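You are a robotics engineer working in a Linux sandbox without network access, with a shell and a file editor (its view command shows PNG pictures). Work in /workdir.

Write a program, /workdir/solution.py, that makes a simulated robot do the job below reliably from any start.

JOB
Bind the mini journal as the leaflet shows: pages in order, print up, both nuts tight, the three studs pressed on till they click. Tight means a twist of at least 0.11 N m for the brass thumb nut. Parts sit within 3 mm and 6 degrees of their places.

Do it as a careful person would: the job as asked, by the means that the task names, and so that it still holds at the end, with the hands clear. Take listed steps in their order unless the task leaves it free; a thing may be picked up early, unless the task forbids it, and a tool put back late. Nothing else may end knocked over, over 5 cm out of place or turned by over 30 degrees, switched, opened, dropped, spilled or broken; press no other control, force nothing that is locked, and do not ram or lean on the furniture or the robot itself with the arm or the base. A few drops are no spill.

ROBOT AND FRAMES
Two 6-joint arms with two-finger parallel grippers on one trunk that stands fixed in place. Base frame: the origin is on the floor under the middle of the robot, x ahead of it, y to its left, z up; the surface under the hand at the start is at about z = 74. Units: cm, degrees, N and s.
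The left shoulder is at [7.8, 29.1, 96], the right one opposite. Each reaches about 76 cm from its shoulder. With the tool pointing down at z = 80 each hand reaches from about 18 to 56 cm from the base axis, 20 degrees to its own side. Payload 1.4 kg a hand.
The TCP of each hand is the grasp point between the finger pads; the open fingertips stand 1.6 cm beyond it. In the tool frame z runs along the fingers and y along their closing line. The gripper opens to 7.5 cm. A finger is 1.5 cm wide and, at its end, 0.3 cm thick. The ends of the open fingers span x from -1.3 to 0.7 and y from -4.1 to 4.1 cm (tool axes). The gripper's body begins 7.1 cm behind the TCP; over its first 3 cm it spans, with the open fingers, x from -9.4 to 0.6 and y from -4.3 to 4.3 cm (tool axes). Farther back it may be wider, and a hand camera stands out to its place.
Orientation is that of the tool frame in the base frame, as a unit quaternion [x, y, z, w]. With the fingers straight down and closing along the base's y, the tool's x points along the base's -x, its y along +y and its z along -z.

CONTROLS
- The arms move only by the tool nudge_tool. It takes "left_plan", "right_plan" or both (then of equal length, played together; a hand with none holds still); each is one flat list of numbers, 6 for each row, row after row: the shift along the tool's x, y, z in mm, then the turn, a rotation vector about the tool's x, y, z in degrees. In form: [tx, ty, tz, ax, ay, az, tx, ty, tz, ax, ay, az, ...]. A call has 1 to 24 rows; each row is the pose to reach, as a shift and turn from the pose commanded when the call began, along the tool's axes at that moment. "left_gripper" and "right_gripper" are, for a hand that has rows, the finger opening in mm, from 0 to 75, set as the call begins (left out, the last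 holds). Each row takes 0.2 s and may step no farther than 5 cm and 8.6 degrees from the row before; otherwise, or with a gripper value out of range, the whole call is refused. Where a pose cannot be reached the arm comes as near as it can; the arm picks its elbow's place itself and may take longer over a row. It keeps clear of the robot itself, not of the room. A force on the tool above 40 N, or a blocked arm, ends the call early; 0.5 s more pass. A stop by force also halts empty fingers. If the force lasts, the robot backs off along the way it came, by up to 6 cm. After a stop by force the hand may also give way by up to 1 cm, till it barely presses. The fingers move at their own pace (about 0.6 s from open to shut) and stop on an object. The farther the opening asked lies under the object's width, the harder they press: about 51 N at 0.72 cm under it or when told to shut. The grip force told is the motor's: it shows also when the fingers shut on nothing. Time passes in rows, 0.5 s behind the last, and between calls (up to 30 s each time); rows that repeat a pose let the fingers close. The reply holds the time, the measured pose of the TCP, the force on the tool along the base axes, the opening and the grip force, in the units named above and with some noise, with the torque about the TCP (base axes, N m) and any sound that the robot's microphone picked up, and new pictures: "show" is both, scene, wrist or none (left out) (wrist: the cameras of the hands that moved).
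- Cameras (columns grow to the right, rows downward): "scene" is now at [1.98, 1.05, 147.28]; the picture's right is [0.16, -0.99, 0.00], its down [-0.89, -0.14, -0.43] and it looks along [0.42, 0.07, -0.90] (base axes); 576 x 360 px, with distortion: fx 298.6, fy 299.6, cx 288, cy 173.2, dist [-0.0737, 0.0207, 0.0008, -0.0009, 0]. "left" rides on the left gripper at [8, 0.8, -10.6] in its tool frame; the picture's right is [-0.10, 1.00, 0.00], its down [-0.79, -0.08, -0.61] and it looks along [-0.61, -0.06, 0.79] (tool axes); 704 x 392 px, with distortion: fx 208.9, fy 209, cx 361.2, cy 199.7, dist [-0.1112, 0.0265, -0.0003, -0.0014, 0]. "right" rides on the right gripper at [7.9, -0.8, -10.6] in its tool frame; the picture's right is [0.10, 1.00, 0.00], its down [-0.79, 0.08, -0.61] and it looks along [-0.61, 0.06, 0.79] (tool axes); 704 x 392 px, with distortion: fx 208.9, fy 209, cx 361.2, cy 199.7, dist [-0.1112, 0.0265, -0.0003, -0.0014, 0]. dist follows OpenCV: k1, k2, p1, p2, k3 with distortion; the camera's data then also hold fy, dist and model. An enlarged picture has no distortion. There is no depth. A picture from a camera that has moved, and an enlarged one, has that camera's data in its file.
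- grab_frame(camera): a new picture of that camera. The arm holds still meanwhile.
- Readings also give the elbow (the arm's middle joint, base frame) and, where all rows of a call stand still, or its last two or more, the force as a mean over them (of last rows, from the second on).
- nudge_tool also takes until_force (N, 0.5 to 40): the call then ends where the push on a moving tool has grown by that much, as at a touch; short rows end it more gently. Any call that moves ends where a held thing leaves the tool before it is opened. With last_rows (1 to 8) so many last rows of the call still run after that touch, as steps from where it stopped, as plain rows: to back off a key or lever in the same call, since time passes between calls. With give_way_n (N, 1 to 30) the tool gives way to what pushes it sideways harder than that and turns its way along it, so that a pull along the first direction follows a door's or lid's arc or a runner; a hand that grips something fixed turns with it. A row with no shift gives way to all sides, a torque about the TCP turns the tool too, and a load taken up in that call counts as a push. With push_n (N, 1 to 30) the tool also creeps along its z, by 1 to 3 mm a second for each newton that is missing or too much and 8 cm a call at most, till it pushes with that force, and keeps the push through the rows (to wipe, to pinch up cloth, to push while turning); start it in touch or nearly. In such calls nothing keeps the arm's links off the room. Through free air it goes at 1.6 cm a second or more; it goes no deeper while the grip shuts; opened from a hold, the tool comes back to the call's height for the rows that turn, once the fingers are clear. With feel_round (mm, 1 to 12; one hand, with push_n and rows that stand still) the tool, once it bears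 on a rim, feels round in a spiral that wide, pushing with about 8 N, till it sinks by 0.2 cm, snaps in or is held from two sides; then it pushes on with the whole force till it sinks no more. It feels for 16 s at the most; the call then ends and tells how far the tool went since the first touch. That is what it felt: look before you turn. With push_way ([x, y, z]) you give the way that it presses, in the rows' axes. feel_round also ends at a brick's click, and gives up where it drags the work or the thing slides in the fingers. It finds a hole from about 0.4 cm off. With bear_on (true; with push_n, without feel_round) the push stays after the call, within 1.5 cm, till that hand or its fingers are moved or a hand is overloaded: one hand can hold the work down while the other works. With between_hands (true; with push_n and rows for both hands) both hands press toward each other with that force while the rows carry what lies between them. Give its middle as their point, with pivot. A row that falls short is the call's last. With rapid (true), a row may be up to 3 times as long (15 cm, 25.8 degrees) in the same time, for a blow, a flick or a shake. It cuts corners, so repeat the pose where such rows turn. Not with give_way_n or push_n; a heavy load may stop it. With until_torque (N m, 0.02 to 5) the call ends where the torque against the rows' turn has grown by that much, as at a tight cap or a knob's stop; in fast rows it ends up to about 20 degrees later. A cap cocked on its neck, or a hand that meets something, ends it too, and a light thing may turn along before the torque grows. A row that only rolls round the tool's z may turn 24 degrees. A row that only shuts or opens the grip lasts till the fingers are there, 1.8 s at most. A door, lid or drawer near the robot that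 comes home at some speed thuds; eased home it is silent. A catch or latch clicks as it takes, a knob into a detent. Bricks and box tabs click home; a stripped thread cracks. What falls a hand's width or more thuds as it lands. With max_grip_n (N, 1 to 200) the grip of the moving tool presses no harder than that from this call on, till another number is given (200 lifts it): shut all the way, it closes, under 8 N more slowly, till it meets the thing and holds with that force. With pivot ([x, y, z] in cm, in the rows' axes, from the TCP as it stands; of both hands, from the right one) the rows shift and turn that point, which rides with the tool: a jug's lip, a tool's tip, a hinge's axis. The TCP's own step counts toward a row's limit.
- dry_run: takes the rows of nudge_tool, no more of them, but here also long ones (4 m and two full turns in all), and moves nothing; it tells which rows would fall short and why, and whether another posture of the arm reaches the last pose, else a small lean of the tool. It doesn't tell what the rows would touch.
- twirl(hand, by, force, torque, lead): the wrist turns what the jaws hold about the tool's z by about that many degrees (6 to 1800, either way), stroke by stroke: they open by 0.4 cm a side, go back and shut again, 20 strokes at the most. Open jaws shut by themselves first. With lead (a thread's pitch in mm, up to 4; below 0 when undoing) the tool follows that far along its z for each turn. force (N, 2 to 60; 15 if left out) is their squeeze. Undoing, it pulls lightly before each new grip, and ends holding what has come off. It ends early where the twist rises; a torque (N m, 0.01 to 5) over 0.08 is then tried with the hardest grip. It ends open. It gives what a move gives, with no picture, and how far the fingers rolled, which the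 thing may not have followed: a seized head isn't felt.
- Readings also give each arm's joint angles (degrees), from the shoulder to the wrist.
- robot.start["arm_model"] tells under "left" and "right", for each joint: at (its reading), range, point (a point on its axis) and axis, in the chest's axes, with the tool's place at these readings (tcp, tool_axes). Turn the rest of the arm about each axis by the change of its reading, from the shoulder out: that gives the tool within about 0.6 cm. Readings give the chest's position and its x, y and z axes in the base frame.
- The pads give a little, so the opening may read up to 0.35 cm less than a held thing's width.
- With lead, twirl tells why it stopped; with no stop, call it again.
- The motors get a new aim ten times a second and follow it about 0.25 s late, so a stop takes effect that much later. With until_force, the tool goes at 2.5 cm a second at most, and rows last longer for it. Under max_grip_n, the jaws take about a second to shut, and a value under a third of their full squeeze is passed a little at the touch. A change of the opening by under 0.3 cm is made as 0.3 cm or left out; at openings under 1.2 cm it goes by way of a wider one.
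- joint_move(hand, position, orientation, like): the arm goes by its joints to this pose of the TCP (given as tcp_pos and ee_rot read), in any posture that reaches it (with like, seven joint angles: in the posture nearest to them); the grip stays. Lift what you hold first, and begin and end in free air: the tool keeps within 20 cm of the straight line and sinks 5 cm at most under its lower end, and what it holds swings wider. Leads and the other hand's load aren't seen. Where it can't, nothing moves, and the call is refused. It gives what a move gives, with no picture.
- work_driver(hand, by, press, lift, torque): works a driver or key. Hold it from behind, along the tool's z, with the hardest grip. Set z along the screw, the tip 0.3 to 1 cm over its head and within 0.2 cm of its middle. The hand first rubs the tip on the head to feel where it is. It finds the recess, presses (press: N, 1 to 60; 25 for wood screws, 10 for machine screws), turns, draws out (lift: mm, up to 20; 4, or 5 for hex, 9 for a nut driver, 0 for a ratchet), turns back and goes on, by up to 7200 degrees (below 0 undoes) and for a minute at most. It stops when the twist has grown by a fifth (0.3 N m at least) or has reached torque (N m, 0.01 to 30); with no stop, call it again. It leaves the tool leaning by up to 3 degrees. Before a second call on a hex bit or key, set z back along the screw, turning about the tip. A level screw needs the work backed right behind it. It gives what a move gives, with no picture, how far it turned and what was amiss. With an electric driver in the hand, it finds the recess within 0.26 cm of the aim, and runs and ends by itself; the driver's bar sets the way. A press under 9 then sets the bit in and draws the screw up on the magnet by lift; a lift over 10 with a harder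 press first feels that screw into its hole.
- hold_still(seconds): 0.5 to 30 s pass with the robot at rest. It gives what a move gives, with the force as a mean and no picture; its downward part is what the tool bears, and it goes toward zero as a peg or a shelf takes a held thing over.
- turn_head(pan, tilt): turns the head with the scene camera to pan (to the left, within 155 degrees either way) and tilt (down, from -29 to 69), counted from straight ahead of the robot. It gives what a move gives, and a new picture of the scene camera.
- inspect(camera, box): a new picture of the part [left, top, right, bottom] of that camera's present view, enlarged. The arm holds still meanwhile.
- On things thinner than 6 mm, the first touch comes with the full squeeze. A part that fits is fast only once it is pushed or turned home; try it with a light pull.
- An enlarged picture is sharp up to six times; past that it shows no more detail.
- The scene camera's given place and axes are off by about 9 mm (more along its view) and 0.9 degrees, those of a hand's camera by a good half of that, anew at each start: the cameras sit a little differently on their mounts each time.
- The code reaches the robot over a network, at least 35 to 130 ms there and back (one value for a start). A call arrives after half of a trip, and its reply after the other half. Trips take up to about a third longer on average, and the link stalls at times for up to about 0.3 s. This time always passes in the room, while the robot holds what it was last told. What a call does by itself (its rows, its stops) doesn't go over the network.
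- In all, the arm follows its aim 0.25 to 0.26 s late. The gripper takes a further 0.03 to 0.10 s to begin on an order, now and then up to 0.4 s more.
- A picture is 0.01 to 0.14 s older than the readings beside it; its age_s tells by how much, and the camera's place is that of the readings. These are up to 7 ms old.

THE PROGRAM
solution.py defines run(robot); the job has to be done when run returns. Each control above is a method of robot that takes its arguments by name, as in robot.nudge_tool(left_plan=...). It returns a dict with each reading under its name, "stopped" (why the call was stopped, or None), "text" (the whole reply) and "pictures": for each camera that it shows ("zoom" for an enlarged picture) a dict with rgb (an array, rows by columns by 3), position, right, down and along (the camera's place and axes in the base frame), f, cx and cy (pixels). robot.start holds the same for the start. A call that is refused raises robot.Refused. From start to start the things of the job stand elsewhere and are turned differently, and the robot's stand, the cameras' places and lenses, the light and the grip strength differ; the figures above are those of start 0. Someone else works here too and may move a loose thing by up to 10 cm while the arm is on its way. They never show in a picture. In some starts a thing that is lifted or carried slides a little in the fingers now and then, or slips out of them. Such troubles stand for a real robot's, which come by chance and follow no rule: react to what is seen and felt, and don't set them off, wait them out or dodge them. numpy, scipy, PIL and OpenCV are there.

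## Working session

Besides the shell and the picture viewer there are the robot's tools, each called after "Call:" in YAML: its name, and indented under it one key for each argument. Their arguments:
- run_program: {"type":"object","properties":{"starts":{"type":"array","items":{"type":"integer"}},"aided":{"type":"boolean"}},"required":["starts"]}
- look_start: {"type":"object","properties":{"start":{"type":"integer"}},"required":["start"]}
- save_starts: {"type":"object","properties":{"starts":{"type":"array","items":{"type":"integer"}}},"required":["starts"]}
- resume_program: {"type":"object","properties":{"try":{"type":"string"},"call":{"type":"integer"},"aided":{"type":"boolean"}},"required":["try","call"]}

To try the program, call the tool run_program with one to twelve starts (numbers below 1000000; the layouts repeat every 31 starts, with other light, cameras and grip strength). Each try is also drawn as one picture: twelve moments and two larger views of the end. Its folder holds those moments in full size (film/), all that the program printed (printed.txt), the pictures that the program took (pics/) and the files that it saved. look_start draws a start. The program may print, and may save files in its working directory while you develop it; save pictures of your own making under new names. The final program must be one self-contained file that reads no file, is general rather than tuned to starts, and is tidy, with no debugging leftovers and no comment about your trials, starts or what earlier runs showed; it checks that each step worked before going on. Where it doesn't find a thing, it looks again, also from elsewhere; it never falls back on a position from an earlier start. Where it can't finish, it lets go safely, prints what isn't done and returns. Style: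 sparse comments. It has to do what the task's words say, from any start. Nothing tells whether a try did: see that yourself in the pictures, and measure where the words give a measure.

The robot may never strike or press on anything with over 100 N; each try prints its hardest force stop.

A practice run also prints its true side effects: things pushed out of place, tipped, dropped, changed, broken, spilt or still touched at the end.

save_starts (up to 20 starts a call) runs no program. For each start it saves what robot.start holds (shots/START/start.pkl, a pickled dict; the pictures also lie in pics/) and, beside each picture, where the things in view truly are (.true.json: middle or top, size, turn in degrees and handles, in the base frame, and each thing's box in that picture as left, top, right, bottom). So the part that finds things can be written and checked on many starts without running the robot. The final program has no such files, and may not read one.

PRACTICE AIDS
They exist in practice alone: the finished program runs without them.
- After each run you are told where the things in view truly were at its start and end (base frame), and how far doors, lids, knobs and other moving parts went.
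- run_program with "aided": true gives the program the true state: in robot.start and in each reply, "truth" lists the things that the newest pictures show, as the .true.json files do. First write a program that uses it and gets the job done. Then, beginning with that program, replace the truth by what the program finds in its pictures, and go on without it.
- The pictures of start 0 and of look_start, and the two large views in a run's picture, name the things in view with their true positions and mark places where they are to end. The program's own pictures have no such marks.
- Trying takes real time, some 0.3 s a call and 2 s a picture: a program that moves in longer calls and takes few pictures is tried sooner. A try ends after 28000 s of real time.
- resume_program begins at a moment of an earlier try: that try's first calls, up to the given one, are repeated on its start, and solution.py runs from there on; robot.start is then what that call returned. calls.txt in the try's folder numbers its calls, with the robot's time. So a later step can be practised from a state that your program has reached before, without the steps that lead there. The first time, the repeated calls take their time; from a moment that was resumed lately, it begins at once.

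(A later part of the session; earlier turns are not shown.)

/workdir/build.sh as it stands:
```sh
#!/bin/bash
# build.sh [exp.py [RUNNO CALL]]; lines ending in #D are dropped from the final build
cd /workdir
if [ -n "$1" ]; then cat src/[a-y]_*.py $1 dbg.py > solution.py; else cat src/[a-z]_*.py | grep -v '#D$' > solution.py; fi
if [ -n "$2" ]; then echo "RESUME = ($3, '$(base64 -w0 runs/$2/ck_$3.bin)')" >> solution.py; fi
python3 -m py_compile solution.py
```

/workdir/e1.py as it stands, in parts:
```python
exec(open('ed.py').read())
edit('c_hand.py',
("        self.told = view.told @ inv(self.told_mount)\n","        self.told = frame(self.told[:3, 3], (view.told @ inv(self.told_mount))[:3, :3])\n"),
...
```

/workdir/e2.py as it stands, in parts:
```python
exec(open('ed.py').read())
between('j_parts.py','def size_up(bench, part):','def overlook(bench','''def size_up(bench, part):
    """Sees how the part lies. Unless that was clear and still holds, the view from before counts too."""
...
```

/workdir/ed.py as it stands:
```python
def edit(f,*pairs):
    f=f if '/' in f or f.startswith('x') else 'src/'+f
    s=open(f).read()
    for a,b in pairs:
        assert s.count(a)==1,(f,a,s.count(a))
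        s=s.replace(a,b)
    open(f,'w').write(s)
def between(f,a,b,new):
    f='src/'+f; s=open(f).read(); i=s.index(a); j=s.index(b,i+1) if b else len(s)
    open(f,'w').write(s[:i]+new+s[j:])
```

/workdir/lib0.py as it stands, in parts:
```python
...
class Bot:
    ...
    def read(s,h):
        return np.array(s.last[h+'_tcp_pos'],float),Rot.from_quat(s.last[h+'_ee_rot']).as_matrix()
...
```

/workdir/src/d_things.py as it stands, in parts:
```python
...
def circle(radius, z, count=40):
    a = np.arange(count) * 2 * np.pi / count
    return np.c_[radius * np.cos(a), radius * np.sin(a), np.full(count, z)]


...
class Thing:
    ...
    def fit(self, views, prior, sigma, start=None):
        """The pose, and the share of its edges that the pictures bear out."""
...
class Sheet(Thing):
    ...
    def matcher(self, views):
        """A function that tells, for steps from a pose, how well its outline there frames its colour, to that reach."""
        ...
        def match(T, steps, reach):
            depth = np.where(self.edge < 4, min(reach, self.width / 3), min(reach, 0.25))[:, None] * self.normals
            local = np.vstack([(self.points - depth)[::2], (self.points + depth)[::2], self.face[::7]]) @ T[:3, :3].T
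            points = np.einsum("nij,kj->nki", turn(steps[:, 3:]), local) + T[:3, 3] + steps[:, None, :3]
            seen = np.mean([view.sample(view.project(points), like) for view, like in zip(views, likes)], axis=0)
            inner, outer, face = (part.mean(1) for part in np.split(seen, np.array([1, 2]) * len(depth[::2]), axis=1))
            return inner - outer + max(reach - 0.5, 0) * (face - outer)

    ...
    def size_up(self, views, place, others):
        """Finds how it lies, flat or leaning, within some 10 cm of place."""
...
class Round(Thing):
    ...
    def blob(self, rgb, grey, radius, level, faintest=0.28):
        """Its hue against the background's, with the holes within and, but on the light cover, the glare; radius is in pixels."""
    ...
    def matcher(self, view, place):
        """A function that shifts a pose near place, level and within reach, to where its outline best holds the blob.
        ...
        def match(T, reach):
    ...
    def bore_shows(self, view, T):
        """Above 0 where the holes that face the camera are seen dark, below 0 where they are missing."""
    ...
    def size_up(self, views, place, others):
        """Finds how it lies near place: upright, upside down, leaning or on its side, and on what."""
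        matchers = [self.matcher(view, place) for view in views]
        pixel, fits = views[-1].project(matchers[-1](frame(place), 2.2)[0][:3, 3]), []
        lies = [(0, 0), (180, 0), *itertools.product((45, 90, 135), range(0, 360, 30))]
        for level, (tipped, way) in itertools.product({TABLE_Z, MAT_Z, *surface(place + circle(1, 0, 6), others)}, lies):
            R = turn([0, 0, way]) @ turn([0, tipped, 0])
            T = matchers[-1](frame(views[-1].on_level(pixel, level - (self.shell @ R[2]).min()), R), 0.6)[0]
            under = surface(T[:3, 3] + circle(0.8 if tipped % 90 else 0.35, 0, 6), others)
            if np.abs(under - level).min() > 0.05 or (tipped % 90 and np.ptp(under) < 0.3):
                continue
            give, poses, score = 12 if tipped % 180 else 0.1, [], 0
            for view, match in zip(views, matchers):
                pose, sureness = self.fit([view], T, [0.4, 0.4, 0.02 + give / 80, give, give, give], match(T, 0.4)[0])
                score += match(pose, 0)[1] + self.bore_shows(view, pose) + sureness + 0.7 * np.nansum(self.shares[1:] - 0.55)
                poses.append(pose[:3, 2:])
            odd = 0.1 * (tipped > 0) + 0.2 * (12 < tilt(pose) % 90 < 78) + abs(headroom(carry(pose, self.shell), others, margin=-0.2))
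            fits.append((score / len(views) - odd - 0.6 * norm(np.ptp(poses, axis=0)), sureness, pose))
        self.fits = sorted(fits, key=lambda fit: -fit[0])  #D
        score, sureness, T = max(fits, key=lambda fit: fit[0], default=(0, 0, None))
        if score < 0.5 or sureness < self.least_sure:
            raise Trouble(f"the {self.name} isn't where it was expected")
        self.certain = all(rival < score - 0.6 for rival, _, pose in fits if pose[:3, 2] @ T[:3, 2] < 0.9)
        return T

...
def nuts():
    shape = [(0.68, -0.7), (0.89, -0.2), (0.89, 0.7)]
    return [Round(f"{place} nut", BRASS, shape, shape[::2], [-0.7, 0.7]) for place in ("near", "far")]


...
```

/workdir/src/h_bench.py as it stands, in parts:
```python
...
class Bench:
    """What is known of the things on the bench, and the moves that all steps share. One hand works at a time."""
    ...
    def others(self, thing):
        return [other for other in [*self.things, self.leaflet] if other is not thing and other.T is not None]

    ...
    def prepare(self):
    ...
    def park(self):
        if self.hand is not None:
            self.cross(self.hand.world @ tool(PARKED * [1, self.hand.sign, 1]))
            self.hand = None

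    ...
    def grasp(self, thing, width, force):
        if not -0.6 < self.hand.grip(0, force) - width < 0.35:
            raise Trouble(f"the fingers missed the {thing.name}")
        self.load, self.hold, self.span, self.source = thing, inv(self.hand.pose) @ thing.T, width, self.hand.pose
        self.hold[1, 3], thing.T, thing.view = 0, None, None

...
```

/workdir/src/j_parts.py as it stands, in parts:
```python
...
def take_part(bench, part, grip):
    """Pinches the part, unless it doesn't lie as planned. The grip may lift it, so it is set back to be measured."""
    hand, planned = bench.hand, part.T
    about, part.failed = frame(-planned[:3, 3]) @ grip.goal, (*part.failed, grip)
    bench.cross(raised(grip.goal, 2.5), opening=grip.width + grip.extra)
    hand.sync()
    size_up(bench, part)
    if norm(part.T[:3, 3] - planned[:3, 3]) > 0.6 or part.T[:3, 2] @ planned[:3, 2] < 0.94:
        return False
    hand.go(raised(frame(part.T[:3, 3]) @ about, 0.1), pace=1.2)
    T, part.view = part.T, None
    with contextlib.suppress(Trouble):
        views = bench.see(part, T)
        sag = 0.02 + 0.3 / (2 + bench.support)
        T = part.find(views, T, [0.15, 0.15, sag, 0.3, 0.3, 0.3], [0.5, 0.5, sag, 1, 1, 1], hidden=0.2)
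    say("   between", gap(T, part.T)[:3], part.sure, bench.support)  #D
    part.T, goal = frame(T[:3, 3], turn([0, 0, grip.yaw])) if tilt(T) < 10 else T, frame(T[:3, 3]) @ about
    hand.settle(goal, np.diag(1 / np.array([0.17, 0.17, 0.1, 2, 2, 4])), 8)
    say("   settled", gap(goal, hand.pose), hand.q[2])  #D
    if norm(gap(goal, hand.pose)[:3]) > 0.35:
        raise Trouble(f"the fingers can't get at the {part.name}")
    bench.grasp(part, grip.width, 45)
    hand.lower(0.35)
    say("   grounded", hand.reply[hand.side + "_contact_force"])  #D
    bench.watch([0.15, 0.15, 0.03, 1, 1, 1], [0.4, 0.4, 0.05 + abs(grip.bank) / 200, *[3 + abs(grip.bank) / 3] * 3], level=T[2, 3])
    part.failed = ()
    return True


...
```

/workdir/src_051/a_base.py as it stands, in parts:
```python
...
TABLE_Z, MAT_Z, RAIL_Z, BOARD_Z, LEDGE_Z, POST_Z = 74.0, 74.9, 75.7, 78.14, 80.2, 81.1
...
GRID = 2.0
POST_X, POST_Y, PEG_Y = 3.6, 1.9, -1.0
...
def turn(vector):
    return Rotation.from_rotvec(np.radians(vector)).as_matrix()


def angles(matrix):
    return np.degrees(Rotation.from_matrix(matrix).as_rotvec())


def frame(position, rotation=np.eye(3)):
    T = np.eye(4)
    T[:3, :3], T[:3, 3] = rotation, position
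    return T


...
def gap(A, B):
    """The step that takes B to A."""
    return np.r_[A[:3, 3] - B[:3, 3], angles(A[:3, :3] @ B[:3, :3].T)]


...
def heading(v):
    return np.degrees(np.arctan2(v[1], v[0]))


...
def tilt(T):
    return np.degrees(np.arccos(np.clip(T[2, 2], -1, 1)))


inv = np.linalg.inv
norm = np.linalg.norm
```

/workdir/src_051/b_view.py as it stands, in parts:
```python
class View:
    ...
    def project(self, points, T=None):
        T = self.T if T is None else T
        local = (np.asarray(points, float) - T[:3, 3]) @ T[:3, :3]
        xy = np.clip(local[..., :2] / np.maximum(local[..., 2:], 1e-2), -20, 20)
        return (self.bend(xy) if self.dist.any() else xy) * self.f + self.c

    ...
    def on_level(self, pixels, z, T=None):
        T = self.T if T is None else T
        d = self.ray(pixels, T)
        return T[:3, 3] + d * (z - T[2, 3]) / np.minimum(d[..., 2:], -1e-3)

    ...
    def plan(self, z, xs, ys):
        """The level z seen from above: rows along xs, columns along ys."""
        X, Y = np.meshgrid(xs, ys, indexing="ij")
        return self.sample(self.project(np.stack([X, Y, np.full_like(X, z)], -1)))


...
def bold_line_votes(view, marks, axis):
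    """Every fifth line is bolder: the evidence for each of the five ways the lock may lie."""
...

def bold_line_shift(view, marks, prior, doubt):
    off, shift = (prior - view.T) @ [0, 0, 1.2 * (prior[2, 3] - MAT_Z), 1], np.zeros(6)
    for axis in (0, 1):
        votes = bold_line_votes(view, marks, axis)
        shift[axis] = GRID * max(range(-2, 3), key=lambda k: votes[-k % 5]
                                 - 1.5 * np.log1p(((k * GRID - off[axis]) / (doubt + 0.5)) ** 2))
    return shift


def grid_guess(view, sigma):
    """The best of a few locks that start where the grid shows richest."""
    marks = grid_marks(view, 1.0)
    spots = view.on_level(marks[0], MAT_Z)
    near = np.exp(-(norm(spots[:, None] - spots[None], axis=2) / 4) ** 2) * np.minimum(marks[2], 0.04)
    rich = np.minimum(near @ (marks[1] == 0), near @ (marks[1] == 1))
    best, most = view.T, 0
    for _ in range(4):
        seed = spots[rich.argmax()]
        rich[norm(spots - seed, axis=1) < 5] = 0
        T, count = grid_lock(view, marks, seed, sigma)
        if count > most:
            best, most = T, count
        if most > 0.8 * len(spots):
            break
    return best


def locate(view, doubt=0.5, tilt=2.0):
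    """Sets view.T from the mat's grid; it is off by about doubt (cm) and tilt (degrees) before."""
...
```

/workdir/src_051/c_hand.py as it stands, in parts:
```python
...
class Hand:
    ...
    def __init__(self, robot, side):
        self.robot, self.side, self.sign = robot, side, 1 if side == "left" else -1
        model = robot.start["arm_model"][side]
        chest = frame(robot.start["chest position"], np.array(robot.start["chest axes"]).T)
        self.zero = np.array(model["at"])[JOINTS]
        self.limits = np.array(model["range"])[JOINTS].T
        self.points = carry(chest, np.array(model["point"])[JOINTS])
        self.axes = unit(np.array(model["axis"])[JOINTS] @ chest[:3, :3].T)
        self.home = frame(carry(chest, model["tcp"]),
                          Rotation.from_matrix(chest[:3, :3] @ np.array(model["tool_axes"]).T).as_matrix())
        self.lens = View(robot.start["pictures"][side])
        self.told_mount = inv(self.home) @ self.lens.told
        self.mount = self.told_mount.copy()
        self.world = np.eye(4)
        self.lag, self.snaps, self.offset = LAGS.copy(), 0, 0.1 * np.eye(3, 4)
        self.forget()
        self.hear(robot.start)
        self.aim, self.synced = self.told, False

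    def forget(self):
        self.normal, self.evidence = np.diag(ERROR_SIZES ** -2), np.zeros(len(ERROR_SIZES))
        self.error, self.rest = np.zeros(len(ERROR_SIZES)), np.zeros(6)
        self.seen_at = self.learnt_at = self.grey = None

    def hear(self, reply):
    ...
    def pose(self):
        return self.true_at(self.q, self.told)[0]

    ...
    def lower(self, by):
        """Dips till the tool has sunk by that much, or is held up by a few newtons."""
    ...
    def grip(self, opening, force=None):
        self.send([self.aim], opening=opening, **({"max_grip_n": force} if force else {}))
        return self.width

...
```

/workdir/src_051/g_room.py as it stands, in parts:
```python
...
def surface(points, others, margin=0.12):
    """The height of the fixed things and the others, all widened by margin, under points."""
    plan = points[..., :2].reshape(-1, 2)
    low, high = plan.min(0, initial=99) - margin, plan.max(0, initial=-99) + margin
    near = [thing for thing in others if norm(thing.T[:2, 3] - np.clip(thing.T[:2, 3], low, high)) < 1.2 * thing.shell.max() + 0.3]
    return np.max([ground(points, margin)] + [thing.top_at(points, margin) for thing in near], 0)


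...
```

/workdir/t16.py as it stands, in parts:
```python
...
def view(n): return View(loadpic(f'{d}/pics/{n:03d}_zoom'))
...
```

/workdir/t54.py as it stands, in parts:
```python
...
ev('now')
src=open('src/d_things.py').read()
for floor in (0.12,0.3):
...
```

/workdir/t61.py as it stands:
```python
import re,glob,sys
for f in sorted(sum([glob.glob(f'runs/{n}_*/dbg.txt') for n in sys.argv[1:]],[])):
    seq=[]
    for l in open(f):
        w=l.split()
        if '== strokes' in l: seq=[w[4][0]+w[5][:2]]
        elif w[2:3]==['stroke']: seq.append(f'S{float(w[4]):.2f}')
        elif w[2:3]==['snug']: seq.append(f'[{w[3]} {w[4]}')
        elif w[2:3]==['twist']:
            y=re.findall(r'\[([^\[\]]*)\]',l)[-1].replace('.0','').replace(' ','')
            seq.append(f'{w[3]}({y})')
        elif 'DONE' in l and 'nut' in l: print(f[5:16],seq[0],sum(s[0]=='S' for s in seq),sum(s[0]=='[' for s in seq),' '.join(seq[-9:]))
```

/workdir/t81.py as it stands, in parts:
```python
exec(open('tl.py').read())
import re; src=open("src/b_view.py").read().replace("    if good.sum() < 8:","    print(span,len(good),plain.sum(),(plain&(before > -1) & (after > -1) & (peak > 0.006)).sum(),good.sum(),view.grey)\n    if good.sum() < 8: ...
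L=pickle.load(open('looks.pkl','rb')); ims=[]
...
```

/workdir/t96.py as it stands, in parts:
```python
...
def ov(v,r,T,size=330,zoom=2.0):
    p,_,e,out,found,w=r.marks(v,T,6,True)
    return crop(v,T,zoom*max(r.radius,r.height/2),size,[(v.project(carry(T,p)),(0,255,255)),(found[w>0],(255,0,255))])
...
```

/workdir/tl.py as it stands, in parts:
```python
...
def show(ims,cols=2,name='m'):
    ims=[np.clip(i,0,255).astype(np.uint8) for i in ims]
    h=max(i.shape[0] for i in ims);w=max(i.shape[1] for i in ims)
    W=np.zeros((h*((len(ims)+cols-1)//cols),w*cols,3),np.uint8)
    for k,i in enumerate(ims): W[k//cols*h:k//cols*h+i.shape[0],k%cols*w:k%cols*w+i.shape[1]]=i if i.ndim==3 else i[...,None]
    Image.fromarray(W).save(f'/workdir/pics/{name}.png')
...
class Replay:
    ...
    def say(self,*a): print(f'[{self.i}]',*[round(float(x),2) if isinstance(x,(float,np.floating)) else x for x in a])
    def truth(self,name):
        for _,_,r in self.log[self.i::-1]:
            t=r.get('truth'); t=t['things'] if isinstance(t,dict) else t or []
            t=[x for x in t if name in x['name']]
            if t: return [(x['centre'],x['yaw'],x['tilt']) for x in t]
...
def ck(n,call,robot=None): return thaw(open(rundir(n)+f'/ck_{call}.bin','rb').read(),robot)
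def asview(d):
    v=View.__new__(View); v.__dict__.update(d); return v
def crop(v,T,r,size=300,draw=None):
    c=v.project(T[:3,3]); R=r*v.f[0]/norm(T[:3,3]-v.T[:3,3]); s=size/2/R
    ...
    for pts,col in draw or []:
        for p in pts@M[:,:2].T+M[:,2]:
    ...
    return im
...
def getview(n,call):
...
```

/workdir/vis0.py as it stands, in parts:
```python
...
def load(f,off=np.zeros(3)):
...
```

View /workdir/pics/m.png

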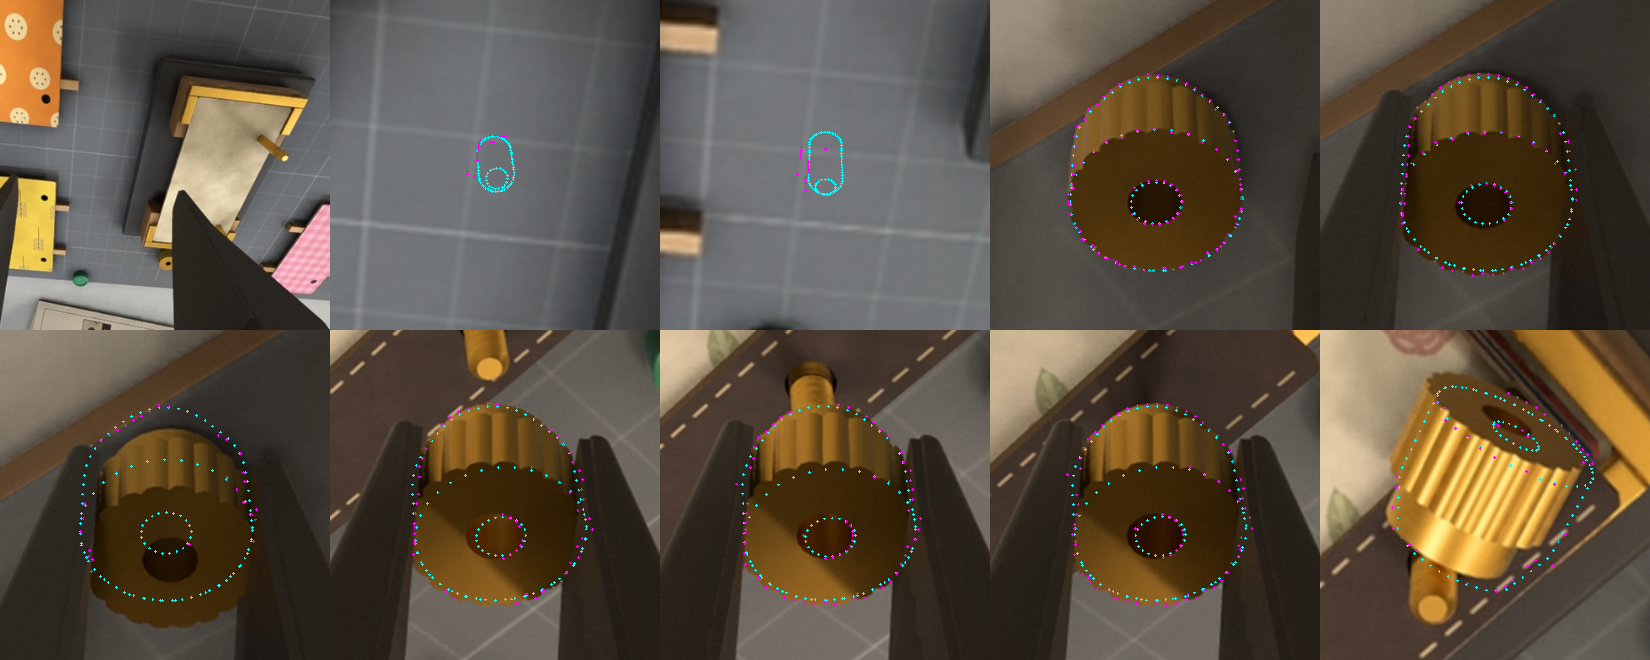

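```bash
cd /workdir && cat > t97.py <<'EOF'
exec(open('tl.py').read())
R=Replay('53_295')
for c in range(362,371):
    R.i=c; n,k,r=R.log[c]; print(c,n,r.get('right_tcp_pos'),r.get('right_grip_width'),r.get('right_contact_force'),R.truth('nut')[1], [x for x in (r.get('truth') or {}).get('things',[]) if 0] if 0 else '')
b=ck('53_295',353,R); n=b.nuts[0]
v=getview('53_295',412)
try: print(n.size_up([v],np.array([-4.77,1.5,80.66]),b.others(n)))
except Trouble as e: print(e)
for f in n.fits[:6]: print(round(f[0],2),round(f[1],2),f[2][:3,3],round(tilt(f[2])),round(heading(f[2][:3,2])))
print(len(n.fits),{*surface(np.array([-4.77,1.5,80.66]) + circle(1, 0, 6), b.others(n))})
# 307
R=Replay('53_307'); 
for c in (14,16):
    v=getview('53_307',c); print(c,'told',v.told[:3,3],'T',v.T[:3,3],angles(v.T[:3,:3]@v.told[:3,:3].T),v.support)
v=getview('53_307',6); print('head',(v.T@inv(v.told))[:3,3],angles(v.T[:3,:3]@v.told[:3,:3].T))
EOF
python3 t97.py; grep -h "grounded" -A1 runs/05[03]_*/dbg.txt runs/049_*/dbg.txt | grep watch | awk '{print}' | sed 's/.*slip//' | awk '{gsub(/[][]/,""); print $3, sqrt($1*$1+$2*$2), $7}' | sort -k2 -n | tail -12
```

```text
362 nudge_tool [57.18, -7.73, 77.95] 3.44 [3.2, 1.2, -0.1] ([56.9, -9.2, 75.6], -55.0, 0) 
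363 inspect None None None ([56.9, -9.2, 75.6], -55.0, 0) 
364 inspect None None None ([56.9, -9.2, 75.6], -55.0, 0) 
365 nudge_tool [56.96, -7.8, 77.12] 3.44 [2.7, 1.4, -0.5] ([56.9, -9.2, 75.6], -55.0, 0) 
366 nudge_tool [57.12, -7.8, 77.41] 3.44 [-0.6, -0.2, -0.2] ([56.9, -9.2, 75.6], -55.0, 0) 
367 nudge_tool [57.33, -7.75, 78.07] 1.6 [-2.3, -1.0, -0.1] ([57.1, -9.1, 76.2], -59.0, 0) 
368 nudge_tool [57.12, -7.89, 77.84] 1.6 [-3.2, -1.2, -0.3] ([56.9, -9.2, 76.0], -59.0, 0) 
369 nudge_tool [57.05, -7.92, 77.78] 1.6 [-3.7, -1.9, -0.2] ([56.8, -9.2, 76.0], -60.0, 1) 
370 inspect None None None ([56.8, -9.2, 76.0], -60.0, 1) 
the near nut isn't where it was expected
1.45 0.33 [-6.01  1.46 81.04] 98 -22
1.4 0.28 [-5.75  1.28 80.98] 37 114
1.39 0.28 [-5.72  1.01 80.85] 83 108
1.38 0.27 [-5.69  1.4  81.1 ] 142 -91
1.31 0.25 [-5.8   1.3  81.04] 87 63
1.3 0.2 [-5.76  1.02 81.  ] 83 93
85 {np.float64(80.12), np.float64(78.14), np.float64(79.96000000000001)}
14 told [19.88  0.76 99.63] T [-15.4    0.69  99.11] [-6.84  2.77  3.22] 113
16 told [26.14  0.4  96.9 ] T [-9.41  0.38 96.29] [-6.88  3.38  3.11] 76
head [-34.56  -9.28  -1.43] [-0.22 -0.87  0.34]
0.02 0.120416 0.72
-0. 0.13 0.59
0.08 0.133417 0.53
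0.03 0.138924 0.62
0.04 0.143178 0.58
0.05 0.171172 0.75
-0.01 0.180278 0.62
0.1 0.180278 0.63
0.02 0.186011 0.67
0.09 0.25807 0.78
0.45 0.270185 0.5
0.22 0.313847 0.48
```

```bash
cd /workdir && python3 - <<'EOF'
exec(open('ed.py').read())
edit('c_hand.py',('''        self.mount = self.told_mount.copy()
''',''),('''        self.seen_at = self.learnt_at = self.grey = None
''','''        self.mount, self.seen_at, self.learnt_at, self.grey = self.told_mount, None, None, None
'''))
between('b_view.py','def bold_line_shift(','def grid_guess(','''def bold_line_shift(view, marks, prior, doubt):
    """The shift by whole cells that suits the bold lines and the prior: its spot on the mat or, in great doubt, its camera."""
    off, shift = (prior - view.T) @ [0, 0, 1.2 * (prior[2, 3] - MAT_Z) * (doubt < 1.5), 1], np.zeros(6)
    for axis in (0, 1):
        votes, cells = bold_line_votes(view, marks, axis), round(off[axis] / GRID) * (doubt > 1.5) + np.arange(-2, 3)
        shift[axis] = GRID * max(cells, key=lambda k: votes[-k % 5] - 1.5 * np.log1p(((k * GRID - off[axis]) / (doubt + 0.5)) ** 2))
    return shift


''')
edit('j_parts.py',('''    bench.grasp(part, grip.width, 45)
    hand.lower(0.35)
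''','''    height = hand.pose[2, 3]
    bench.grasp(part, grip.width, 45)
    hand.lower(max(hand.pose[2, 3] - height, 0) + 0.35)
'''))
edit('d_things.py',('matchers[-1](frame(place), 2.2)','matchers[-1](frame(place), 2.2 if place[2] < BOARD_Z else 0.5)'))
EOF
cat > t98.py <<'EOF'
exec(open('tl.py').read())
worst=[]
for d in sorted(glob.glob('runs/04[569]_*')+glob.glob('runs/05[03]_*')):
    n=d[6:8]+'_'+d.split('start')[1]; V=pickle.load(open(d+'/views.pkl','rb')); R=Replay(n)
    h=[c for c in sorted(V) if R.log[c][1].get('camera')=='scene'][0]; h=asview(V[h]); W=h.T@inv(h.told)
    Rz=turn([0,0,heading(W[:3,0])]); W=frame((h.T[:3,3]-Rz@h.told[:3,3])*[1,1,0],Rz); out=n
    for side in ('right','left'):
        cs=[c for c in sorted(V) if R.log[c][1].get('camera')==side and V[c]['support']>0]
        if not cs: continue
        v=getview(n,cs[0]); T=v.T; v.T=prior=W@v.told; v.grey=None
        try: locate(v,1.6,4.0); e=gap(v.T,T); out+=f' {side} d={norm(e[:3]):.2f} off={gap(v.T,prior)[:2].round(1)} rot={norm(gap(v.T,prior)[3:]):.1f}'
        except Trouble as t: out+=f' {side} {t}'
    print(out)
EOF
cat > t99.py <<'EOF'
exec(open('t93.py').read().split("if __name__=='__main__':\n    R=")[0])
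R=Replay('53_295'); b=ck('53_295',353,R); n=b.nuts[0]
v=getview('53_295',412)
try: n.T=n.size_up([v],np.array([-4.77,1.5,80.66]),b.others(n))
except Trouble as e: print(e)
for f in n.fits[:6]: print(round(f[0],2),round(f[1],2),f[2][:3,3],round(tilt(f[2])),round(heading(f[2][:3,2])))
n.T=frame([-4.9,1.3,80.9],turn([0,0,201])@turn([0,90,0])); plan(b,n,frame([-3.6,POST_Y,80.82]))
rise=[]
for d in sorted(glob.glob('runs/049_*')+glob.glob('runs/05[03]_*')):
    L=pickle.load(open(d+'/log.pkl','rb')); last={}
    for name,k,r in L:
        for s in ('left','right'):
            if k and k.get('max_grip_n')==45 and s+'_plan' in k: rise.append(r[s+'_tcp_pos'][2]-last[s])
            if s+'_tcp_pos' in r: last[s]=r[s+'_tcp_pos'][2]
print(len(rise),np.percentile(rise,[0,5,25,50,75,90,95,99,100]))
EOF
(python3 t99.py > o99.txt 2>&1 &) ; python3 t98.py; sleep 5; cat o99.txt
```

```text
45_37 right d=0.00 off=[-0.2  0.8] rot=0.5 left d=0.00 off=[-0.5  1.1] rot=2.0
45_39 right d=0.00 off=[-1.   0.1] rot=2.8 left d=0.00 off=[0.2 0.3] rot=3.3
45_44 right d=0.00 off=[ 1.1 -0.7] rot=1.9 left d=0.00 off=[ 0.6 -0.5] rot=2.5
45_48 right d=0.00 off=[ 1.4 -0.2] rot=2.4 left d=0.00 off=[ 1.1 -0.3] rot=3.7
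45_56 right d=0.00 off=[-1.   0.2] rot=1.7 left d=0.00 off=[-1.8 -0.2] rot=3.0
45_61 right d=0.00 off=[ 0.4 -0.1] rot=1.5 left d=0.00 off=[ 0.2 -1.3] rot=3.7
46_125 right d=0.00 off=[1.7 0. ] rot=2.6 left d=0.00 off=[ 0.9 -0.6] rot=2.6
46_127 right d=0.00 off=[ 1.  -0.2] rot=2.8 left d=0.00 off=[ 1.  -0.2] rot=1.4
46_129 right d=0.00 off=[-2.  -0.3] rot=6.4 left d=0.00 off=[ 0.4 -1.6] rot=5.7
46_133 right d=0.01 off=[ 1.4 -0.1] rot=4.4 left d=0.00 off=[1.9 0.9] rot=3.7
46_136 right d=0.00 off=[ 0.3 -0.3] rot=7.0 left d=0.00 off=[1.6 1.4] rot=3.7
46_142 right d=0.00 off=[ 0.4 -0.9] rot=5.1 left d=0.00 off=[-0.4 -0.5] rot=2.1
46_147 right d=0.00 off=[-1.1 -0.2] rot=3.5 left d=0.00 off=[-0.3 -0.8] rot=3.4
46_151 right d=0.00 off=[-0.8 -1.6] rot=3.4 left d=0.00 off=[-0.8 -0.2] rot=2.1
49_219 right d=0.00 off=[ 0.5 -0.1] rot=4.5 left d=0.00 off=[-0.4  1.1] rot=6.3
49_224 right d=0.00 off=[-0.9  0.1] rot=5.0 left d=0.00 off=[0.7 0.6] rot=2.1
49_237 right d=0.00 off=[0.2 0.7] rot=3.0 left d=0.00 off=[1.3 0.1] rot=2.4
49_239 right d=0.00 off=[0.6 0.1] rot=1.7 left d=0.00 off=[ 2.  -0.4] rot=2.5
49_244 right d=0.00 off=[1.5 0.2] rot=3.6 left d=0.00 off=[1.5 1.3] rot=1.0
49_246 right d=0.00 off=[ 1.4 -0. ] rot=2.8 left d=0.00 off=[ 0.5 -0.5] rot=2.2
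50_248 right d=0.00 off=[-0.3  0.8] rot=2.6 left d=0.00 off=[-0.  -0.1] rot=3.0
50_249 right d=0.00 off=[ 0. -0.] rot=1.0 left d=0.00 off=[-1.3  0.1] rot=2.4
50_256 right d=0.00 off=[-0.1 -0.1] rot=3.3 left d=0.00 off=[-0.6  0. ] rot=3.8
50_258 right d=0.00 off=[0.2 1. ] rot=1.8 left d=0.00 off=[0.4 0.9] rot=1.2
50_265 right d=0.00 off=[-1.2 -0.4] rot=2.5 left d=0.00 off=[ 0.2 -1. ] rot=3.9
50_271 right d=0.00 off=[-1.8 -0.7] rot=3.4 left d=0.00 off=[-0.8 -0.9] rot=3.5
50_273 right d=0.00 off=[ 1.3 -1.1] rot=2.6 left d=0.00 off=[ 0.2 -1.3] rot=3.2
50_278 right d=0.00 off=[-0.3 -0.1] rot=1.2 left d=0.00 off=[-0.3 -1.3] rot=3.9
53_293 right d=0.00 off=[-0.2  0.7] rot=3.1 left d=0.00 off=[ 0.4 -0.8] rot=2.8
53_294 right d=0.00 off=[0.3 1.3] rot=4.1 left d=0.00 off=[-1.   0.9] rot=3.8
53_295 right d=0.00 off=[ 2.8 -1.3] rot=5.3 left d=0.00 off=[ 2.4 -0.2] rot=4.1
53_298 right d=0.00 off=[ 0.5 -0.2] rot=2.7 left d=0.00 off=[ 1.4 -0.1] rot=2.5
53_300 right d=0.00 off=[-0.9  0.5] rot=4.6 left d=0.00 off=[ 1.8 -0.5] rot=5.0
53_303 right d=0.00 off=[-0.4  0.5] rot=4.7 left d=0.00 off=[0.3 0.3] rot=1.7
53_305 right d=0.00 off=[ 0.3 -0.2] rot=2.5 left d=0.00 off=[ 0.5 -0. ] rot=4.7
53_307 right d=10.00 off=[ 1.5 -1.5] rot=7.9
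the near nut isn't where it was expected
1.52 0.33 [-5.75  1.3  81.02] 96 66
1.43 0.23 [-5.7   1.35 81.24] 142 -107
1.4 0.28 [-5.75  1.28 80.98] 37 114
1.39 0.28 [-5.72  1.01 80.85] 83 108
1.33 0.25 [-5.69  1.39 81.11] 142 -89
1.32 0.48 [-4.91  1.11 81.  ] 96 105
  near n [-4.9  1.3] t90: l l-35 y-116 bk0 b103 c0.9 w1.8 (5s) -> l51 [-9. 10.] t4 | l l0 y365 bk0 b100 c0.6 w1.8 (11s) -> seat
138 [-0.13 -0.06 -0.01  0.    0.02  0.06  0.12  0.57  0.84]
```

```bash
cd /workdir && cat > t99.py <<'EOF'
exec(open('t96.py').read().split("if __name__")[0])
R=Replay('53_295'); b=ck('53_295',353,R); n=b.nuts[0]
v=getview('53_295',412); m=n.matcher(v,np.array([-4.77,1.5,80.66])); res=[]
for way in range(0,360,15):
  for dx,dy in ((0,0),(-.3,-.3)):
    T=frame([-4.77+dx,1.5+dy,80.9],turn([0,0,way])@turn([0,90,0]))
    p,s=n.fit([v],T,[0.4,0.4,0.17,12,12,12]); res.append((m(p,0)[1]+n.bore_shows(v,p)+s+0.7*np.nansum(n.shares[1:]-0.55),s,m(p,0)[1],way,p))
res.sort(key=lambda r:-r[0])
for r in res[:5]: print(np.round(r[:4],2),r[4][:3,3],round(tilt(r[4])),round(heading(r[4][:3,2])))
c=crop(v,frame([-4.77,1.5,80.66]),3.8,120); bl=n.blob(c,v.grey,14,80.66)
show([ov(v,n,r[4]) for r in res[:3]]+[cv2.resize(c,(330,330)),cv2.resize(bl*255,(330,330))],5)
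EOF
python3 t99.py
```

```text
[  2.69   0.78   1.36 180.  ] [-4.83  1.23 80.9 ] 91 -159
[  2.69   0.75   1.37 225.  ] [-4.84  1.22 80.92] 91 -159
[  2.67   0.73   1.37 195.  ] [-4.84  1.22 80.92] 91 -159
[  2.67   0.73   1.37 225.  ] [-4.83  1.23 80.9 ] 91 -159
[  2.65   0.72   1.37 210.  ] [-4.84  1.22 80.92] 91 -159
```

View /workdir/pics/m.png

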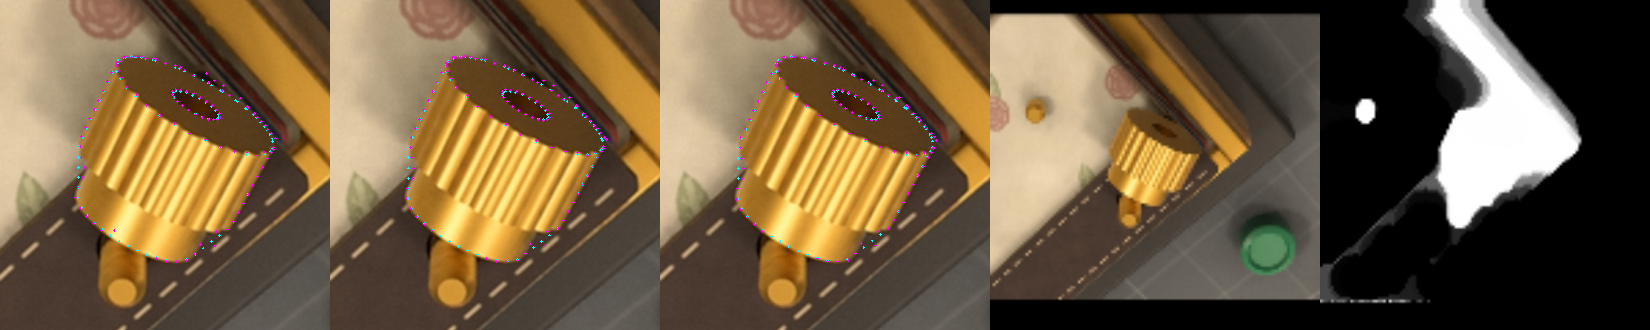

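```bash
cd /workdir && python3 - <<'EOF'
exec(open('ed.py').read())
edit('d_things.py',('''        """Finds how it lies near place: upright, upside down, leaning or on its side, and on what."""
        matchers = [self.matcher(view, place) for view in views]
        pixel, fits = views[-1].project(matchers[-1](frame(place), 2.2 if place[2] < BOARD_Z else 0.5)[0][:3, 3]), []
''','''        """Finds how it lies near place: upright, upside down, leaning or on its side, and on what.

        On the journal its blob may merge with the jig's rim, so it is also fitted without a shift to the blob.
        """
        matchers, fits = [self.matcher(view, place) for view in views], []
        pixels = {shift: views[-1].project(matchers[-1](frame(place), 2.2 * shift)[0][:3, 3]) for shift in {1, place[2] < BOARD_Z}}
'''),
('for level, (tipped, way) in itertools.product({TABLE_Z, MAT_Z, *surface(place + circle(1, 0, 6), others)}, lies):','for shift, level, (tipped, way) in itertools.product(pixels, {TABLE_Z, MAT_Z, *surface(place + circle(1, 0, 6), others)}, lies):'),
('on_level(pixel, level - (self.shell @ R[2]).min()), R), 0.6)[0]','on_level(pixels[shift], level - (self.shell @ R[2]).min()), R), 0.6 * shift)[0]'),
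('give, give, give], match(T, 0.4)[0])','give, give, give], match(T, 0.4 * shift)[0])'),
('for shift in {1, place[2] < BOARD_Z}}','for shift in {1, int(place[2] < BOARD_Z)}}'))
EOF
cat > t99.py <<'EOF'
exec(open('tl.py').read())
R=Replay('53_295'); b=ck('53_295',353,R); n=b.nuts[0]
for c,p in ((412,[-4.77,1.5,80.66]),(356,[14.4,-7.6,75.6])):
    t0=time.time(); T=n.size_up([getview('53_295',c)],np.array(p),b.others(n)); print(T[:3,3],tilt(T),heading(T[:3,2]),n.certain,[round(f[0],2) for f in n.fits[:3]],time.time()-t0)
EOF
python3 t99.py
cat > x9.py <<'EOF'


LIMIT = 1500


def main(robot):
    bench = Bench(robot)
    true, count = bench.measure_posts, [0]

    def posts(view):
        count[0] += 1
        ok = true(view)
        say("check", count[0], ok, bench.hand.side, bench.hand.mount[:3, 3])
        return ok and count[0] % 2 == 0

    bench.measure_posts = posts
    try:
        bench.prepare()
        print("calibrated after", count[0], "checks")
    except Trouble as trouble:
        print(trouble)
    bench.park()
EOF
./build.sh x9.py
```

```text
[-4.86  1.2  81.01] 90.64750330936799 -158.7137220781594 True [np.float64(2.58), np.float64(2.5), np.float64(1.45)] 3.1022493839263916
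[14.41 -7.66 75.6 ] 0.002766359551918593 49.712705380567606 True [np.float64(2.88), np.float64(1.77), np.float64(1.77)] 1.6198639869689941
```

Call:
run_program:
  starts: [307]
  aided: true

```text
start 307: the program ran to its end; ended at 95 s after 35 calls; force stops 0; side effects: none; picture: runs/054_start307/film.png
truly, at the start (base frame, cm): red page middle [30.0, 31.5, 75.8], turned -90.0 degrees; yellow page middle [45.0, -5.4, 75.8], turned -90.0 degrees; blue page middle [45.0, 40.5, 75.8], turned -90.0 degrees; brown page middle [30.0, -14.4, 75.8], turned -90.0 degrees; pink page middle [45.0, 22.5, 75.8], turned -90.0 degrees; green page middle [30.0, 40.6, 75.8], turned -90.0 degrees; orange page middle [30.0, -5.5, 75.8], turned -90.0 degrees; purple page middle [45.0, 31.6, 75.8], turned -90.0 degrees; teal page middle [30.0, 22.5, 75.8], turned -90.0 degrees; rose-printed cover middle [45.0, -14.5, 76.0], turned -90.0 degrees; dark spine strip middle [45.0, -23.0, 75.8], turned -90.0 degrees; red cover stud middle [25.1, 14.8, 75.3], turned 97.0 degrees; green cover stud middle [51.5, 0.3, 75.3], turned -119.0 degrees; blue cover stud middle [22.6, -23.4, 75.3], turned 116.0 degrees; brass thumb nut middle [47.3, 8.5, 75.6], turned -176.0 degrees; brass thumb nut middle [23.0, 6.8, 75.6], turned -81.0 degrees
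truly, at the end (base frame, cm): red page middle [30.0, 31.5, 75.8], turned -90.0 degrees; yellow page middle [45.0, -5.4, 75.8], turned -90.0 degrees; blue page middle [45.0, 40.5, 75.8], turned -90.0 degrees; brown page middle [30.0, -14.4, 75.8], turned -90.0 degrees; pink page middle [45.0, 22.5, 75.8], turned -90.0 degrees; green page middle [30.0, 40.6, 75.8], turned -90.0 degrees; orange page middle [30.0, -5.5, 75.8], turned -90.0 degrees; purple page middle [45.0, 31.6, 75.8], turned -90.0 degrees; teal page middle [30.0, 22.5, 75.8], turned -90.0 degrees; rose-printed cover middle [45.0, -14.5, 76.0], turned -90.0 degrees; dark spine strip middle [45.0, -23.0, 75.8], turned -90.0 degrees; red cover stud middle [25.1, 14.8, 75.3], turned 97.0 degrees; green cover stud middle [51.5, 0.3, 75.3], turned -119.0 degrees; blue cover stud middle [22.6, -23.4, 75.3], turned 116.0 degrees; brass thumb nut middle [47.3, 8.5, 75.6], turned -176.0 degrees; brass thumb nut middle [23.0, 6.8, 75.6], turned -81.0 degrees
calibrated after 4 checks
```

```bash
cd /workdir && cut -c1-160 runs/054_start307/dbg.txt | grep -v leaflet; for s in 293 294 298 300 303 305; do echo "== $s"; grep -h "TROUBLE\|calibrate\|no lane\|sweep" runs/053_start$s/dbg.txt | cut -c1-170; done; sed -n '/== far nut/,$p' runs/053_start295/dbg.txt | grep "TROUBLE"; python3 t61.py 53 2>/dev/null | tail -20 | cut -c1-200; ./build.sh; cp solution.py final_055.py; cp -r src src_055; diff final_051.py final_055.py
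```

```text
[16 57] posts [-3.58  1.93] [3.6  1.94] 0.82 0.63 69
[16 57] check 1 True right [  7.12  -1.18 -10.15]
[21 65] posts [-3.59  1.93] [3.59 1.94] 0.83 0.65 68
[21 65] check 2 True right [  7.12  -1.18 -10.15]
[29 82] posts [-3.61  1.94] [3.63 1.93] 0.77 0.63 73
[29 82] check 3 True left [ 7.68  1.31 -9.46]
[34 90] posts [-3.61  1.94] [3.62 1.94] 0.8 0.67 71
[34 90] check 4 True left [ 7.68  1.31 -9.46]
== 293
== 294
== 298
[481 835] TROUBLE the far nut isn't where it was expected
[716 1258] TROUBLE the right hand was stopped: stopped in row 5 (right hand): the held thing left the tool; the commanded pose is now the measured one
== 300
[289 432] TROUBLE the right hand was stopped: stopped in row 9 (right hand): the held thing left the tool; the commanded pose is now the measured one
[621 1099] TROUBLE the blue stud isn't where it was expected
[693 1211] TROUBLE the right hand was stopped: stopped in row 19 (right hand): the held thing left the tool; the commanded pose is now the measured one
== 303
== 305
[610 1100] TROUBLE the green stud isn't where it was expected
280c280,281
<     off, shift = (prior - view.T) @ [0, 0, 1.2 * (prior[2, 3] - MAT_Z), 1], np.zeros(6)
---
>     """The shift by whole cells that suits the bold lines and the prior: its spot on the mat or, in great doubt, its camera."""
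>     off, shift = (prior - view.T) @ [0, 0, 1.2 * (prior[2, 3] - MAT_Z) * (doubt < 1.5), 1], np.zeros(6)
282,284c283,284
<         votes = bold_line_votes(view, marks, axis)
<         shift[axis] = GRID * max(range(-2, 3), key=lambda k: votes[-k % 5]
<                                  - 1.5 * np.log1p(((k * GRID - off[axis]) / (doubt + 0.5)) ** 2))
---
>         votes, cells = bold_line_votes(view, marks, axis), round(off[axis] / GRID) * (doubt > 1.5) + np.arange(-2, 3)
>         shift[axis] = GRID * max(cells, key=lambda k: votes[-k % 5] - 1.5 * np.log1p(((k * GRID - off[axis]) / (doubt + 0.5)) ** 2))
366d365
<         self.mount = self.told_mount.copy()
376c375
<         self.seen_at = self.learnt_at = self.grey = None
---
>         self.mount, self.seen_at, self.learnt_at, self.grey = self.told_mount, None, None, None
1052,1054c1051,1056
<         """Finds how it lies near place: upright, upside down, leaning or on its side, and on what."""
<         matchers = [self.matcher(view, place) for view in views]
<         pixel, fits = views[-1].project(matchers[-1](frame(place), 2.2)[0][:3, 3]), []
---
>         """Finds how it lies near place: upright, upside down, leaning or on its side, and on what.
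> 
>         On the journal its blob may merge with the jig's rim, so it is also fitted without a shift to the blob.
>         """
>         matchers, fits = [self.matcher(view, place) for view in views], []
>         pixels = {shift: views[-1].project(matchers[-1](frame(place), 2.2 * shift)[0][:3, 3]) for shift in {1, int(place[2] < BOARD_Z)}}
1056c1058
<         for level, (tipped, way) in itertools.product({TABLE_Z, MAT_Z, *surface(place + circle(1, 0, 6), others)}, lies):
---
>         for shift, level, (tipped, way) in itertools.product(pixels, {TABLE_Z, MAT_Z, *surface(place + circle(1, 0, 6), others)}, lies):
1058c1060
<             T = matchers[-1](frame(views[-1].on_level(pixel, level - (self.shell @ R[2]).min()), R), 0.6)[0]
---
>             T = matchers[-1](frame(views[-1].on_level(pixels[shift], level - (self.shell @ R[2]).min()), R), 0.6 * shift)[0]
1064c1066
<                 pose, sureness = self.fit([view], T, [0.4, 0.4, 0.02 + give / 80, give, give, give], match(T, 0.4)[0])
---
>                 pose, sureness = self.fit([view], T, [0.4, 0.4, 0.02 + give / 80, give, give, give], match(T, 0.4 * shift)[0])
1854a1857
>     height = hand.pose[2, 3]
1856c1859
<     hand.lower(0.35)
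---
>     hand.lower(max(hand.pose[2, 3] - height, 0) + 0.35)
```

```bash
cd /workdir && grep -B7 -A6 "^\[716 1258\] TROUBLE" runs/053_start298/dbg.txt | cut -c1-190; echo; grep -B7 -A6 "^\[693 1211\] TROUBLE" runs/053_start300/dbg.txt | cut -c1-190
```

```text
[702 1234]    lies [-12.27  -1.36  75.35] tilt 0.01 -101.05 [2.37, 1.31, 1.29] 0.97 True 78 [([30.2, -7.9, 75.3], 104.0, 0)]
[702 1234] == red stud -0.72 right lean 0 yaw 60 cost 1.28 then None 0 None 1.9 1.6 bank 0
[706 1248]    still [-0.01 -0.01  0.  ] 0.92 33
[709 1250]    between [0.01 0.   0.  ] 0.78 23
[709 1250]    settled [ 0.    0.04  0.02  0.07 -0.25  0.09] 106.6
[713 1256]    grounded [-0.2, -1.1, 3.1]
[715 1256]    watch [-12.34  -1.48  75.35] slip [-0.11 -0.15  0.02 -0.46  0.49  0.09] 0.67 17
[716 1258] TROUBLE the right hand was stopped: stopped in row 5 (right hand): the held thing left the tool; the commanded pose is now the measured one
[727 1270]    leaflet [22.72  6.5 ] -4.0
[727 1270]    spot red stud 0.99 [-12.3   -1.46  75.35]
[730 1280]    lies [-12.24  -1.46  75.35] tilt 0.01 -65.88 [2.35, 1.33, 1.28] 1.0 True 76 [([30.2, -8.0, 75.3], 96.0, 0)]
[730 1280] == red stud -0.72 right lean 0 yaw 60 cost 1.28 then None 0 None 1.9 1.6 bank 0
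[734 1293]    still [-0.01 -0.01  0.  ] 0.95 34
[737 1295]    between [-0.01  0.    0.  ] 0.87 25

[677 1172]    lies [10.19 -8.46 75.35] tilt 0.01 53.34 [1.68, 0.77, 0.73] 0.8 True 64 [([57.7, 5.0, 75.3], 2.0, 0)]
[677 1172] == green stud 3.47 right lean 47 yaw 50 cost 1.9 then 47 0 [-13.42  -7.99] 1.7 1.6 bank 0
[682 1197]    still [ 0.02 -0.08 -0.  ] 0.85 25
[685 1199]    between [-0.09  0.04 -0.02] 0.67 10
[686 1201]    settled [-0.01 -0.01 -0.09  0.38  0.1   0.21] 60.9
[690 1206]    grounded [-1.9, -1.2, 0.7]
[692 1206]    watch [10.36 -8.51 75.36] slip [ 0.1   0.15  0.1  -0.06 -1.06 -0.04] 0.63 11
[693 1211] TROUBLE the right hand was stopped: stopped in row 19 (right hand): the held thing left the tool; the commanded pose is now the measured one
[704 1223]    leaflet [19.25 -4.  ] 0.0
[704 1223]    spot green stud 0.98 [-13.34  -7.89  75.35]
[708 1234]    lies [-13.33  -7.86  75.35] tilt 0.01 41.17 [1.98, 1.17, 1.08] 0.88 True 46 [([34.1, 5.6, 75.3], -6.0, 0)]
[708 1234] == green stud -0.81 left lean 0 yaw 320 cost 1.19 then None 0 None 1.7 1.6 bank 0
[712 1248]    still [-0.05 -0.01 -0.  ] 0.92 29
[715 1250]    between [ 0.01 -0.01  0.  ] 0.73 26
```

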